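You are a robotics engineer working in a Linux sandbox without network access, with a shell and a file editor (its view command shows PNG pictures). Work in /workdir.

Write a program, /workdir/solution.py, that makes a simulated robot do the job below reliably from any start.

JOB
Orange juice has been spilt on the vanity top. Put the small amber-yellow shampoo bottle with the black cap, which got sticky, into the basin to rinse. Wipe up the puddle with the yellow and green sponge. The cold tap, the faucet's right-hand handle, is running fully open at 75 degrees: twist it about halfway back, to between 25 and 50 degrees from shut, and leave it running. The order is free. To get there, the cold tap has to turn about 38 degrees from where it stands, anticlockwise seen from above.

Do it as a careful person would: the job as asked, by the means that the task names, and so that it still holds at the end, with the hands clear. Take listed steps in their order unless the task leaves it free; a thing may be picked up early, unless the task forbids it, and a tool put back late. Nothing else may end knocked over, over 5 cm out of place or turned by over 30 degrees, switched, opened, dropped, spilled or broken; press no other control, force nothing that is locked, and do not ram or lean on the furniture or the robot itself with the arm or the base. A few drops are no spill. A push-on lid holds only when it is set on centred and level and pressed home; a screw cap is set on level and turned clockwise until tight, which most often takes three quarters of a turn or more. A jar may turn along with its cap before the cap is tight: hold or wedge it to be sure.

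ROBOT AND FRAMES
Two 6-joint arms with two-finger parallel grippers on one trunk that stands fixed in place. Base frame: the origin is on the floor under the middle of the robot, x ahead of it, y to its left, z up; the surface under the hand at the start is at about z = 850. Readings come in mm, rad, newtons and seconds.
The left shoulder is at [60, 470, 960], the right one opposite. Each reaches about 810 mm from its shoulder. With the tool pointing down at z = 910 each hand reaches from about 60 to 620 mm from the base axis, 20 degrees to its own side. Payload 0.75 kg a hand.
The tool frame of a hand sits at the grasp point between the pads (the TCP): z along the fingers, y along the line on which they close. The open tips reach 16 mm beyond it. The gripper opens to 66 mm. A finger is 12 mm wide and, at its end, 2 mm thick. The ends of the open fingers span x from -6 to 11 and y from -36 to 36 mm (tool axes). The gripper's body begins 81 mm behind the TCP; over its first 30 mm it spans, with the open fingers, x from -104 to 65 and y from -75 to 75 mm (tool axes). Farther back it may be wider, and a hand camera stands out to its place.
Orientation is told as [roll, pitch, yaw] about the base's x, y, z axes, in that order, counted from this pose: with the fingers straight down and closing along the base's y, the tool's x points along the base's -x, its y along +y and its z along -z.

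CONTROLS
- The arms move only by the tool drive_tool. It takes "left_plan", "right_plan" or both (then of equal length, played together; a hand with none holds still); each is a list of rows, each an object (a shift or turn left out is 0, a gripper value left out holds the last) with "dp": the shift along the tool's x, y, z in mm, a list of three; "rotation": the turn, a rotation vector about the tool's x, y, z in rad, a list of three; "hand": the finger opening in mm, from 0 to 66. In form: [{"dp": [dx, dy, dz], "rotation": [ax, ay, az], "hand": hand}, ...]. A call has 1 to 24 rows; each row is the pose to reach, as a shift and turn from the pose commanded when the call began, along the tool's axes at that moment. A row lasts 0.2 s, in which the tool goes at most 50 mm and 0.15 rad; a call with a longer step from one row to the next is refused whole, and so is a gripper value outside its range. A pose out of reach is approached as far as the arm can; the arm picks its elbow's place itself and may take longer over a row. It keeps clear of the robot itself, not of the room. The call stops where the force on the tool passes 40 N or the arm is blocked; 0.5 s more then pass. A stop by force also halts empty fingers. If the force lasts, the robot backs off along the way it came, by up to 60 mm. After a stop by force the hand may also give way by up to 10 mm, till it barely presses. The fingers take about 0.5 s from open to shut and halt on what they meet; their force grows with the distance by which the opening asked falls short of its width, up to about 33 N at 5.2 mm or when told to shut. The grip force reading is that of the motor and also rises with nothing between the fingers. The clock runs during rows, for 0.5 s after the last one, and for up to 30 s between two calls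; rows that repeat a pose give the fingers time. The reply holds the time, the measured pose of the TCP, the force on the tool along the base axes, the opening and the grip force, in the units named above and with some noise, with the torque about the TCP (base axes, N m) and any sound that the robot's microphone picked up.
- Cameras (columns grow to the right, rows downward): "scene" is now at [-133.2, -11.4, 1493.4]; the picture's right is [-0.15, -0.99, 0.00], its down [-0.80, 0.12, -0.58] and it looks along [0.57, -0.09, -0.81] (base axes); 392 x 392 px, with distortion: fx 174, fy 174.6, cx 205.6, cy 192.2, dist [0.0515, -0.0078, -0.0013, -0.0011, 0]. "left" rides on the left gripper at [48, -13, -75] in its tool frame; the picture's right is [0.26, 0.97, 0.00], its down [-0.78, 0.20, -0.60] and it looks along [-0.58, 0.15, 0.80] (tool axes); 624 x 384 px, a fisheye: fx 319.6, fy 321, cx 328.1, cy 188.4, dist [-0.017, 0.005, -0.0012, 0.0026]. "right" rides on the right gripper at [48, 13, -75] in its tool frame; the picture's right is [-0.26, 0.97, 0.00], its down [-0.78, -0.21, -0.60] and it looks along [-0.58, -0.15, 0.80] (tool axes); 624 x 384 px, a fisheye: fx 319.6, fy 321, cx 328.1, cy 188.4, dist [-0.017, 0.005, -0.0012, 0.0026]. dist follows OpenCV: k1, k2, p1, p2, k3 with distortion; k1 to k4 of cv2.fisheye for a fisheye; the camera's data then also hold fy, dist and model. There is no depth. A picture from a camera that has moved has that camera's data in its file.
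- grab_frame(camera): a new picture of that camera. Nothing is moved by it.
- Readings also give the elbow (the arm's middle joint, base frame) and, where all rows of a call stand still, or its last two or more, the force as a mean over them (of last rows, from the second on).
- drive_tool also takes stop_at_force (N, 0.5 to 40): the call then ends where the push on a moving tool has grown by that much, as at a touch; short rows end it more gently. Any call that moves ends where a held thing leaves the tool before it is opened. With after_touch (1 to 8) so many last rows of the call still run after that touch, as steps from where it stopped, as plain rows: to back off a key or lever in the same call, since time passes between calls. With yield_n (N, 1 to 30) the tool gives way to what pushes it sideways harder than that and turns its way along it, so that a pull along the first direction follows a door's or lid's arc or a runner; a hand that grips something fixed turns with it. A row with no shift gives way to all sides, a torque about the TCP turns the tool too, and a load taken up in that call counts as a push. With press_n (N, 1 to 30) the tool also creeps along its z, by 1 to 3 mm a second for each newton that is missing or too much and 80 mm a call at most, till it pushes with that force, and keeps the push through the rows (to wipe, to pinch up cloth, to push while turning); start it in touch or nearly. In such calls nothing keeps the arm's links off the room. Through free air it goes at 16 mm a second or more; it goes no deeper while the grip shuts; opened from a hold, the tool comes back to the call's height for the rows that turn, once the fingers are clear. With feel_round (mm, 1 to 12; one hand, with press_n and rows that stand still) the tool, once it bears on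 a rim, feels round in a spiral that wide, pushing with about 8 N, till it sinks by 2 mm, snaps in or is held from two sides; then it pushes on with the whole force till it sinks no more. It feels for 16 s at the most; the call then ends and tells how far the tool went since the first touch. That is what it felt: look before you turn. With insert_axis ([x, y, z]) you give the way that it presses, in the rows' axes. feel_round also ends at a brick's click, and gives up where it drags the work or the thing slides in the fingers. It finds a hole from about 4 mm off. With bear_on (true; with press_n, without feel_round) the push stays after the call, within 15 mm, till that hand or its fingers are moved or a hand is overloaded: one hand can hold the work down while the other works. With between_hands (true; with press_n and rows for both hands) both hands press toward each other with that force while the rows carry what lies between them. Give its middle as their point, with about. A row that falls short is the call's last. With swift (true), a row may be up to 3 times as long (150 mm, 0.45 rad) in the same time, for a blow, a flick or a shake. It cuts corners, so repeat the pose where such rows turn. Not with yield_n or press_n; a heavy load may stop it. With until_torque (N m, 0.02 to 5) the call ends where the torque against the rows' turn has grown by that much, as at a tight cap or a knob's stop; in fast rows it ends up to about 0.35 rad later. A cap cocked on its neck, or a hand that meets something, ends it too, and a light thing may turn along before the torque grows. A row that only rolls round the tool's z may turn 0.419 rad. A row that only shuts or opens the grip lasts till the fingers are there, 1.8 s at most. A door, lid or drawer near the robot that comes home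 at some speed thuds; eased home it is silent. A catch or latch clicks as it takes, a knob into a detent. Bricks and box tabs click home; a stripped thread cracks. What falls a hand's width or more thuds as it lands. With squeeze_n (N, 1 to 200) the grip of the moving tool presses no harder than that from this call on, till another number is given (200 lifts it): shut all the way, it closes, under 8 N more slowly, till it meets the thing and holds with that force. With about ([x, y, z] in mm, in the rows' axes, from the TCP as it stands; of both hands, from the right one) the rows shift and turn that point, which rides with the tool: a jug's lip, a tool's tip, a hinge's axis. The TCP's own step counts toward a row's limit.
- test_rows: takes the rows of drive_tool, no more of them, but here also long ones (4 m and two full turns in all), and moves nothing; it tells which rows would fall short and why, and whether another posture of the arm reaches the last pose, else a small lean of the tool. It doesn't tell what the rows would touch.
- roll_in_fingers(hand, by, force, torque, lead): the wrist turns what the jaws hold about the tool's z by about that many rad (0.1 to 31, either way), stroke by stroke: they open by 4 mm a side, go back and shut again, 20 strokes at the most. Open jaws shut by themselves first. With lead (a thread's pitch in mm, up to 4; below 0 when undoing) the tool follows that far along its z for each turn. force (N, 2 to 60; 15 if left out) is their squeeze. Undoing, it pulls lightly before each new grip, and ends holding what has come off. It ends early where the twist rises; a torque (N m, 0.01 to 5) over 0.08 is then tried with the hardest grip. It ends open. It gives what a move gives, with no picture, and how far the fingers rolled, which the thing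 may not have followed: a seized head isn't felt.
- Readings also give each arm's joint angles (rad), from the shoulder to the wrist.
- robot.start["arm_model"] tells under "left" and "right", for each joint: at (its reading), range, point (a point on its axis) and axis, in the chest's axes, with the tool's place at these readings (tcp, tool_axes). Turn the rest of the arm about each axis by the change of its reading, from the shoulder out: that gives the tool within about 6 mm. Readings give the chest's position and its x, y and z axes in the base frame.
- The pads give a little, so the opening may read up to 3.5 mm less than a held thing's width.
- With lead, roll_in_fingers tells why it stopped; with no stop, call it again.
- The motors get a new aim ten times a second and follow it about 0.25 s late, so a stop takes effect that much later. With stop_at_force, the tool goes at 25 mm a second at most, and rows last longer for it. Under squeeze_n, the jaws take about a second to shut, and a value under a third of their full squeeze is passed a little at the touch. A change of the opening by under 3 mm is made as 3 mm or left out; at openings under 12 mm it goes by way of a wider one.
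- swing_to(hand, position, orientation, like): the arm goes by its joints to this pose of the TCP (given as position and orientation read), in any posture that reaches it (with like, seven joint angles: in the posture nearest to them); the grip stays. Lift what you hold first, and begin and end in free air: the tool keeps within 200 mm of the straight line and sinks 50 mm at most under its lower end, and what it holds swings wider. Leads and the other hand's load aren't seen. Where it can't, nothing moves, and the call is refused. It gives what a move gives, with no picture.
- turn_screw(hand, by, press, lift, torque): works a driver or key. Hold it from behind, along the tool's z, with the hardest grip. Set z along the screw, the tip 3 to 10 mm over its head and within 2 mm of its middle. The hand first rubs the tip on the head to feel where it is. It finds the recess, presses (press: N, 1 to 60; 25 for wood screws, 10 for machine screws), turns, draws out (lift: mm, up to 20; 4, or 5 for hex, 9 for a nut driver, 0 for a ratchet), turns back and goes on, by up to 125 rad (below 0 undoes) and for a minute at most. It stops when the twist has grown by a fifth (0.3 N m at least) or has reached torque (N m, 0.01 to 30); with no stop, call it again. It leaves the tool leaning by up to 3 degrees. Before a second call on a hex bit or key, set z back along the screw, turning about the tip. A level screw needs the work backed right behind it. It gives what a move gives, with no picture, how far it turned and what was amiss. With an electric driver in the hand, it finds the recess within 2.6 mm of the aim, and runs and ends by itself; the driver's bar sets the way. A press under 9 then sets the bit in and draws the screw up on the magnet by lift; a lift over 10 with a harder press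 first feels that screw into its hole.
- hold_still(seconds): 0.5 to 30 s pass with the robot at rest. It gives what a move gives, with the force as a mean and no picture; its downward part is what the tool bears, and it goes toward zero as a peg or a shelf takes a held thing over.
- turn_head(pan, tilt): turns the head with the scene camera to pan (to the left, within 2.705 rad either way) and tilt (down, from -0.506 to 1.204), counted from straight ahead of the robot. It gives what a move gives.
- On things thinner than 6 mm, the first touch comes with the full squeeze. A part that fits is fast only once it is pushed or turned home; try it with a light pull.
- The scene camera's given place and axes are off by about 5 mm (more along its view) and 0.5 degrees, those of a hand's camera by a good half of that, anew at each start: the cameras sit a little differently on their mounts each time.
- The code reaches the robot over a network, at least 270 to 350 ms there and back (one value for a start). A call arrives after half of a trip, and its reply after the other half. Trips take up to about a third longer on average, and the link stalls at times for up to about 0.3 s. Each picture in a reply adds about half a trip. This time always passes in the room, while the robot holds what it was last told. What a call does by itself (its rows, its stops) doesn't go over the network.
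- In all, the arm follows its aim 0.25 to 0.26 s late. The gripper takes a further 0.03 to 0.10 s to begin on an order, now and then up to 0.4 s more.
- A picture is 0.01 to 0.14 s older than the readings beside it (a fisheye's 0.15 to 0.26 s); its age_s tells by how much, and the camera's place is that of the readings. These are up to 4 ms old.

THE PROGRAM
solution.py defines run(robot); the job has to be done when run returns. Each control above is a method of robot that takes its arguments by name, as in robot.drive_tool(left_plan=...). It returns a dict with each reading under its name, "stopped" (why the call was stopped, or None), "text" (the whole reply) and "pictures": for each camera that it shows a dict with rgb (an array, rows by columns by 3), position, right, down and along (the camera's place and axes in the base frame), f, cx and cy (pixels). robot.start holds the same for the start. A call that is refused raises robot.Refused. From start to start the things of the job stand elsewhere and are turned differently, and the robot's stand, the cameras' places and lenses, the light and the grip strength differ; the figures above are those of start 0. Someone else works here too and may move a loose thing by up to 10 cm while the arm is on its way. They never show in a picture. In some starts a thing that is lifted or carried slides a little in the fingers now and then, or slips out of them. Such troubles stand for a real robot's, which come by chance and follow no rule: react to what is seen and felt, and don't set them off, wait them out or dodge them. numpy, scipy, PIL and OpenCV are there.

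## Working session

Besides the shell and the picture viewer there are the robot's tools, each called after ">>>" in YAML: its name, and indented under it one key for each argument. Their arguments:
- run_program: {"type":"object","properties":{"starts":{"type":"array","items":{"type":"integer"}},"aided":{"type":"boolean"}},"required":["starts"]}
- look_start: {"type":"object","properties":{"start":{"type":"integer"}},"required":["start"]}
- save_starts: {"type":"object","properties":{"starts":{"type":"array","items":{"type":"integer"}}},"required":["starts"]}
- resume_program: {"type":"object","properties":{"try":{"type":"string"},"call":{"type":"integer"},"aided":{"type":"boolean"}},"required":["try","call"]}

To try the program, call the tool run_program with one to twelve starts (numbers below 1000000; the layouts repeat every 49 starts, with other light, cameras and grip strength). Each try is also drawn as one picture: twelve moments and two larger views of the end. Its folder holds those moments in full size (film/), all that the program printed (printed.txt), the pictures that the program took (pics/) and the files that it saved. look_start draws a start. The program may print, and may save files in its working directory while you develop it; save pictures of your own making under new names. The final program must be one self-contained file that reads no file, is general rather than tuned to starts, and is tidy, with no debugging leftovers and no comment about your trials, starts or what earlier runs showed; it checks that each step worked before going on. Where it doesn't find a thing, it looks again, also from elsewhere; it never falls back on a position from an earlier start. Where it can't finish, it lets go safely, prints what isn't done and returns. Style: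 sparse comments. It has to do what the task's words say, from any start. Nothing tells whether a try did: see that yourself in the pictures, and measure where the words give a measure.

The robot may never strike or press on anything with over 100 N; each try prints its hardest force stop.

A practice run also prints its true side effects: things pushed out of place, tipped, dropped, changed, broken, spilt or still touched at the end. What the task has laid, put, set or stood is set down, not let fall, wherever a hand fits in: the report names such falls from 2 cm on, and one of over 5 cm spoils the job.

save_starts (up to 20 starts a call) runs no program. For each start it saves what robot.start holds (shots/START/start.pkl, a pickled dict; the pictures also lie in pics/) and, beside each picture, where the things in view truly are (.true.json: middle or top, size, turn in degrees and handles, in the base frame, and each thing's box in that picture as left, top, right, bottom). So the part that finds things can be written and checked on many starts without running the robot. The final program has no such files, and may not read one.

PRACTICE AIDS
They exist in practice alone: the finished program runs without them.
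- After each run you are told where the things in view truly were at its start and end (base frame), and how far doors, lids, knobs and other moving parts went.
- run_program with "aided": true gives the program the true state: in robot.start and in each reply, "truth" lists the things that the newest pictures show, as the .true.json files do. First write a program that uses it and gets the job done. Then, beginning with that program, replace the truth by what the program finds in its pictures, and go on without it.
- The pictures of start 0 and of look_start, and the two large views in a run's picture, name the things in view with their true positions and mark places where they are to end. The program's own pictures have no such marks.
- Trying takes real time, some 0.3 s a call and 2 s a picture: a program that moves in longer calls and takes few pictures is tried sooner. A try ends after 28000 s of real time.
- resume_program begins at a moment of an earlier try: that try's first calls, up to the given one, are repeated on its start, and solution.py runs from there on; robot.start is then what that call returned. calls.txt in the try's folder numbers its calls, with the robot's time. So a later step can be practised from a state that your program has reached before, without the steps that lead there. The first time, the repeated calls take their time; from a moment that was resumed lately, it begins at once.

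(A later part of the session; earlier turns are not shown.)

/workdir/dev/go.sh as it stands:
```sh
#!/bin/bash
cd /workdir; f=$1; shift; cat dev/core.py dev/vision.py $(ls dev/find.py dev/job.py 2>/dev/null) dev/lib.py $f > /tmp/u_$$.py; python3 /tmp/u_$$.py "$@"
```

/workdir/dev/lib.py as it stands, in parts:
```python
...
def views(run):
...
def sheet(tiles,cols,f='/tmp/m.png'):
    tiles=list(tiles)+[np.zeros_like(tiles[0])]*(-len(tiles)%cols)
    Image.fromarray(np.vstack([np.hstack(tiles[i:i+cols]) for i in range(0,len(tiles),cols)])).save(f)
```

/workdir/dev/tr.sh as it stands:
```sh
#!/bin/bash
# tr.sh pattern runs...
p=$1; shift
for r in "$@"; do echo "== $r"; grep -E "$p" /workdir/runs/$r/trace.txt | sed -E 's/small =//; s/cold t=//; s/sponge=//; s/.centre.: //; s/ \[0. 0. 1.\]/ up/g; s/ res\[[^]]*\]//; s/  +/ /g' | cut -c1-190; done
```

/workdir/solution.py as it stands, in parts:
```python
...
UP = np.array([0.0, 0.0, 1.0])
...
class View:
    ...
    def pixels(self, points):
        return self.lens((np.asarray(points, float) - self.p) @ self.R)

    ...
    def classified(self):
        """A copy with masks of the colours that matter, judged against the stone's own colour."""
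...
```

```bash
cd /workdir; dev/tr.sh 'pick|carry|inhand|SLID|STOP|locate|let_go' 021_start1 021_start10
```

```text
== 021_start1
[ 36 60.7] locate_bottle ([ 460.2 -234.1 894. ]) -> T([ 461.6 -233.7 894. ] up 0.94) {[452.0, -236.0, 893.0], 'tilt': 0}
[ 41 71.5] pick (R T([ 461.6 -233.7 894. ] up 0.94) 20) -> (T([ 461.4 -232.8 894. ] up 0.94) True) {[450.0, -233.0, 893.0], 'tilt': 1}
[ 42 71.5] inhand right w 29.0 tool [ 10.8 2.4 -13.1] {[450.0, -233.0, 893.0], 'tilt': 1}
[ 44 73.9] inhand right w 29.0 tool [ 10.5 2.3 -13.5] {[448.0, -235.0, 935.0], 'tilt': 1}
[ 46 76.7] inhand right w 29.0 tool [ 10.2 3.1 -13.1] {[422.0, -171.0, 938.0], 'tilt': 0}
[ 48 79.4] inhand right w 29.0 tool [ 8.9 4.1 -12.3] {[393.0, -111.0, 936.0], 'tilt': 0}
[ 50 82.2] inhand right w 29.0 tool [ 7.8 4.4 -12.8] {[365.0, -47.0, 939.0], 'tilt': 1}
[ 52 84.9] inhand right w 29.0 tool [ 7.6 5. -9.2] {[336.0, 15.0, 934.0], 'tilt': 1}
[ 54 87.7] inhand right w 29.0 tool [ 7. 5.4 -8.8] {[309.0, 77.0, 934.0], 'tilt': 1}
[ 61 98.0] carry (R T([ 461.4 -232.8 894. ] up 0.94) [317. 79. 850.] R(yaw65 lean21)) -> None {[309.0, 80.0, 893.0], 'tilt': 0}
[ 64 102.9] let_go (R) -> None 
[ 72 120.5] pick (L T([315.5 81.7 894. ] up 0.97) 0) -> (T([316.1 79.2 894. ] up 0.85) True) {[308.0, 80.0, 893.0], 'tilt': 0}
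[ 73 120.5] inhand left w 29.0 tool [ 9.8 -5.9 -9.5] {[308.0, 80.0, 893.0], 'tilt': 0}
[ 76 124.1] inhand left w 29.0 tool [ 9.5 -5.3 -9.9] {[308.0, 81.0, 938.0], 'tilt': 0}
[ 78 126.9] inhand left w 29.0 tool [ 8.6 -4.8 -9.9] {[359.0, 141.0, 938.0], 'tilt': 0}
[ 80 129.6] inhand left w 29.0 tool [ 8.2 -4.7 -8.4] {[404.0, 198.0, 936.0], 'tilt': 1}
[ 82 132.5] inhand left w 29.0 tool [ 7.6 -3.8 -8.9] {[454.0, 257.0, 939.0], 'tilt': 1}
[ 84 135.3] inhand left w 29.0 tool [ 7.8 -3.3 -9.1] {[502.0, 317.0, 936.0], 'tilt': 1}
[ 93 149.4] carry (L T([316.1 79.2 894. ] up 0.85) [507. 314. 682.] R(yaw-90 lean0)) -> None {[510.0, 315.0, 725.0], 'tilt': 0}
[ 97 157.6] let_go (L) -> None 
== 021_start10
[ 36 61.1] locate_bottle ([358.6 -90.9 894. ]) -> T([358.9 -88.1 894. ] up 0.80) {[361.0, -91.0, 893.0], 'tilt': 0}
[ 40 69.7] pick (R T([358.9 -88.1 894. ] up 0.80) 20) -> (T([358.9 -88.1 894. ] up 0.87) True) {[362.0, -92.0, 893.0], 'tilt': 1}
[ 41 69.7] inhand right w 29.3 tool [ 0.4 -3. -8.4] {[362.0, -92.0, 893.0], 'tilt': 1}
[ 44 73.1] inhand right w 29.3 tool [ 0.5 -3.1 -8.8] {[362.0, -92.0, 938.0], 'tilt': 1}
[ 46 75.6] inhand right w 29.3 tool [ 8.9 -3.7 11.9] {[344.0, -35.0, 920.0], 'tilt': 2}
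[ 48 78.0] inhand right w 29.0 tool [ 9.1 -3.8 11.9] {[328.0, 19.0, 917.0], 'tilt': 2}
[ 48 78.0] SLID
[ 59 93.1] carry (R T([358.9 -88.1 894. ] up 0.87) [305. 78. 850.] R(yaw66 lean21)) -> None {[311.0, 75.0, 893.0], 'tilt': 0}
[ 62 98.0] let_go (R) -> None 
[ 70 116.0] pick (L T([308.2 78.7 894. ] up 0.88) 0) -> (T([309.2 76.2 894. ] up 0.82) True) {[310.0, 74.0, 893.0], 'tilt': 1}
[ 71 116.0] inhand left w 29.5 tool [-0.4 1.1 -8.8] {[310.0, 74.0, 893.0], 'tilt': 1}
[ 73 118.3] inhand left w 29.5 tool [ 0.5 1.2 -8.9] {[310.0, 74.0, 933.0], 'tilt': 1}
[ 75 121.0] inhand left w 29.5 tool [1.3 1.4 6.1] {[356.0, 135.0, 924.0], 'tilt': 2}
[ 75 121.0] SLID
[ 89 142.4] carry (L T([309.2 76.2 894. ] up 0.82) [495. 318. 682.] R(yaw-90 lean0)) -> None {[502.0, 315.0, 725.0], 'tilt': 1}
[ 93 149.7] let_go (L) -> None 
```

```bash
cd /workdir; ls -l --time-style=full-iso runs/021_start1/{solution.py,log.pkl} runs/021_start10/log.pkl runs/019_start3/{solution.py,log.pkl} runs/018_start0/{solution.py,log.pkl} | cut -c30-
cat > dev/u21.py <<'E'
tiles=[]
for run,sets in (('021_start10',((41,44,46,48),(71,73,75,77))),('021_start1',((42,44,52,54),(73,76,82,84)))):
  V=views(run)
  for ids in sets:
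    ids=[min(V,key=lambda c:abs(c-i)) for i in ids]
    a=V[ids[0]].classified(); mid=a.tool_p+2.5*a.tool_R[:,0]+10*UP
    for c in ids:
        v=V[c].classified(); out=[]
        for h,r in ((16,60),(22,45),(24,70)):
            w=np.zeros_like(a.amber); cv2.circle(w,np.round(a.pixels(mid+h*UP)).astype(int).tolist(),r,1,-1); w*=a.amber
            out.append(round(float((w*(v.red+v.warm>.2)).sum()/w.sum()),2))
        print(run,c,out)
        im=v.rgb.copy(); cv2.circle(im,np.round(a.pixels(mid+16*UP)).astype(int).tolist(),60,(0,255,255)); tiles.append(im[::-1,::-1][:,130:500])
sheet(tiles,4)
E
dev/go.sh dev/u21.py
```

```text
0234 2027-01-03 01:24:04.824201514 +0000 runs/018_start0/log.pkl
6978 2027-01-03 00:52:08.309174441 +0000 runs/018_start0/solution.py
0504 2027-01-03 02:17:52.640337658 +0000 runs/019_start3/log.pkl
6096 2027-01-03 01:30:54.231628359 +0000 runs/019_start3/solution.py
9718 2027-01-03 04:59:44.236747277 +0000 runs/021_start1/log.pkl
7814 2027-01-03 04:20:07.653505968 +0000 runs/021_start1/solution.py
3063 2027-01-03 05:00:20.296748797 +0000 runs/021_start10/log.pkl
021_start10 41 [1.0, 1.0, 1.0]
021_start10 44 [1.0, 1.0, 1.0]
021_start10 46 [1.0, 1.0, 1.0]
021_start10 48 [0.42, 0.37, 0.38]
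021_start10 71 [1.0, 1.0, 1.0]
021_start10 73 [1.0, 1.0, 1.0]
021_start10 75 [0.52, 0.39, 0.46]
021_start10 75 [0.52, 0.39, 0.46]
021_start1 42 [1.0, 1.0, 1.0]
021_start1 44 [1.0, 1.0, 1.0]
021_start1 52 [0.98, 0.99, 0.95]
021_start1 54 [0.98, 0.98, 0.94]
021_start1 73 [1.0, 1.0, 1.0]
021_start1 76 [1.0, 1.0, 1.0]
021_start1 82 [0.75, 0.01, 0.57]
021_start1 84 [0.79, 0.0, 0.63]
```

View /tmp/m.png

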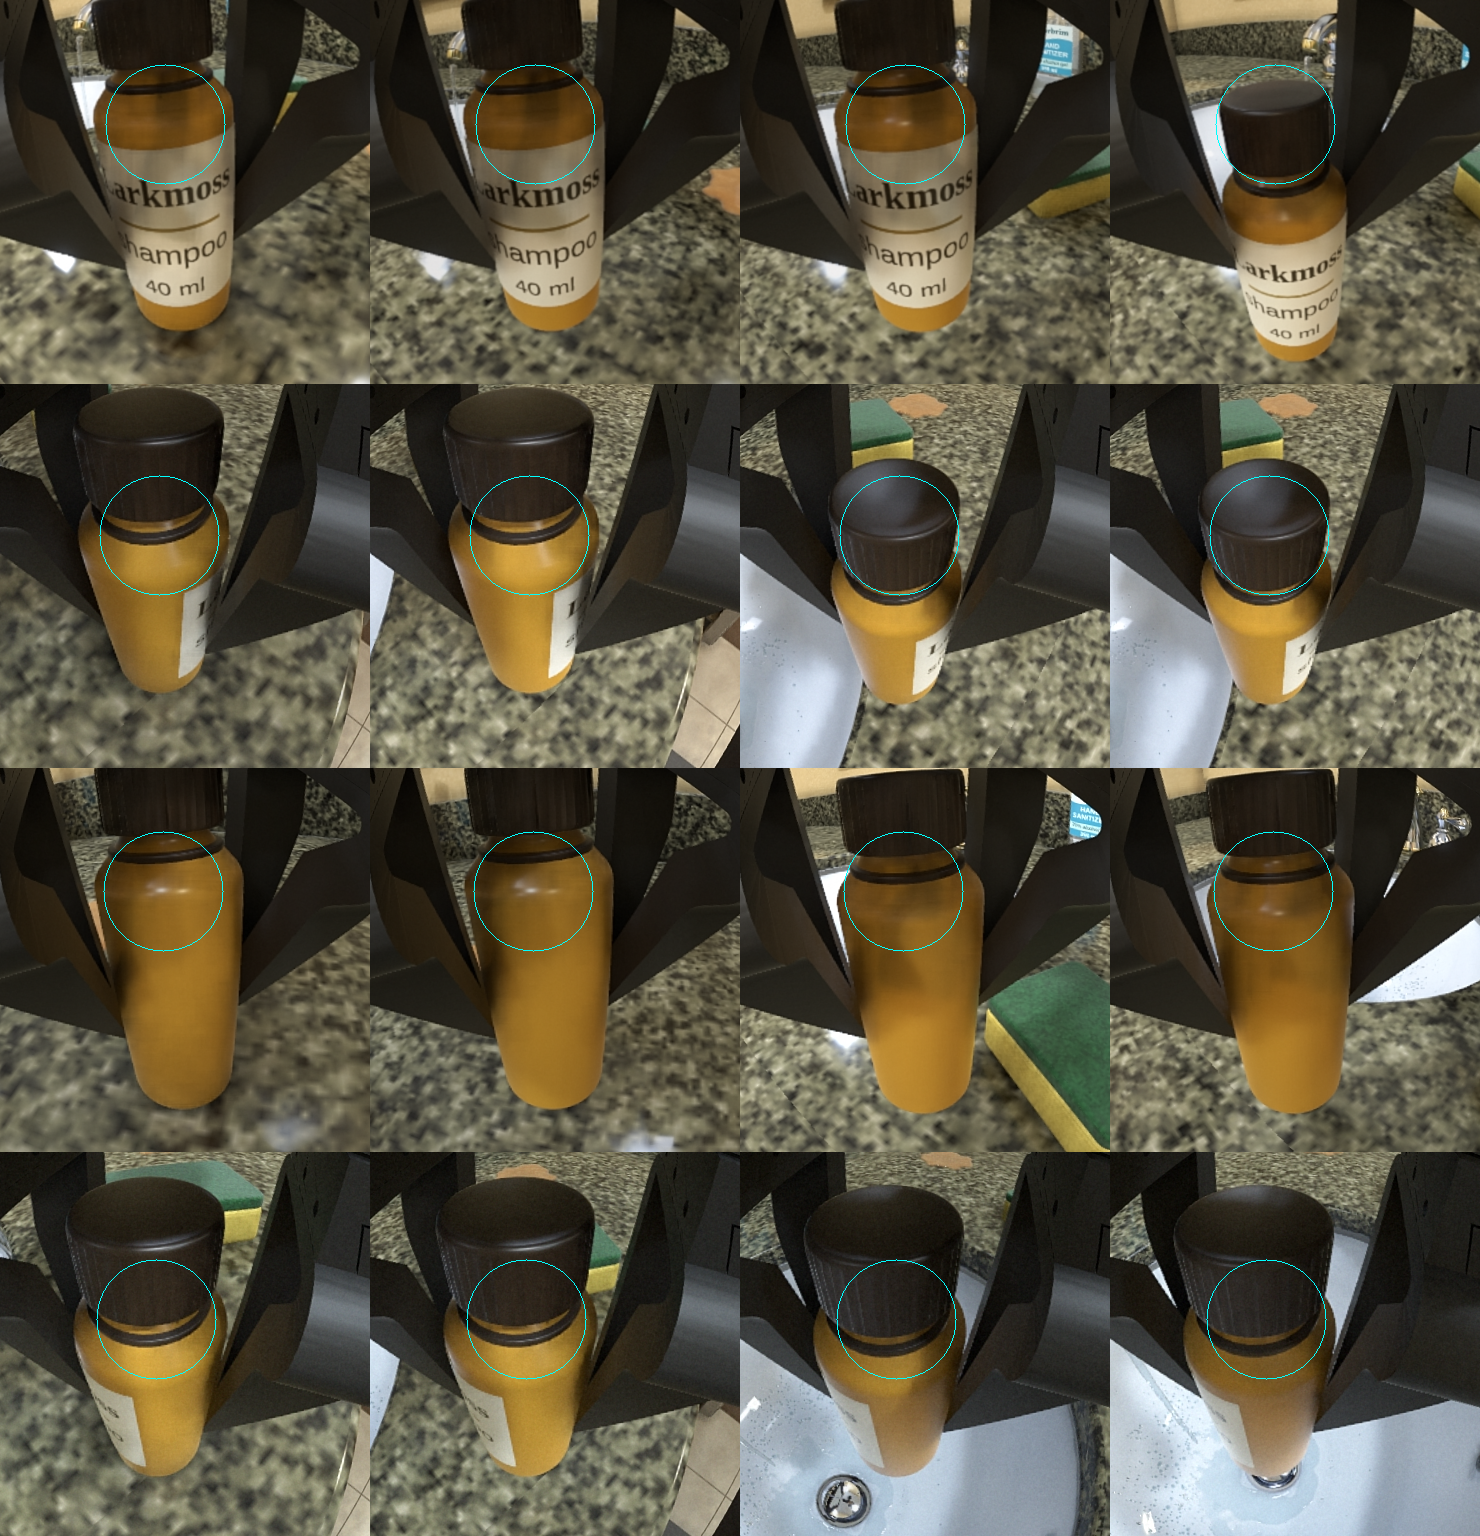

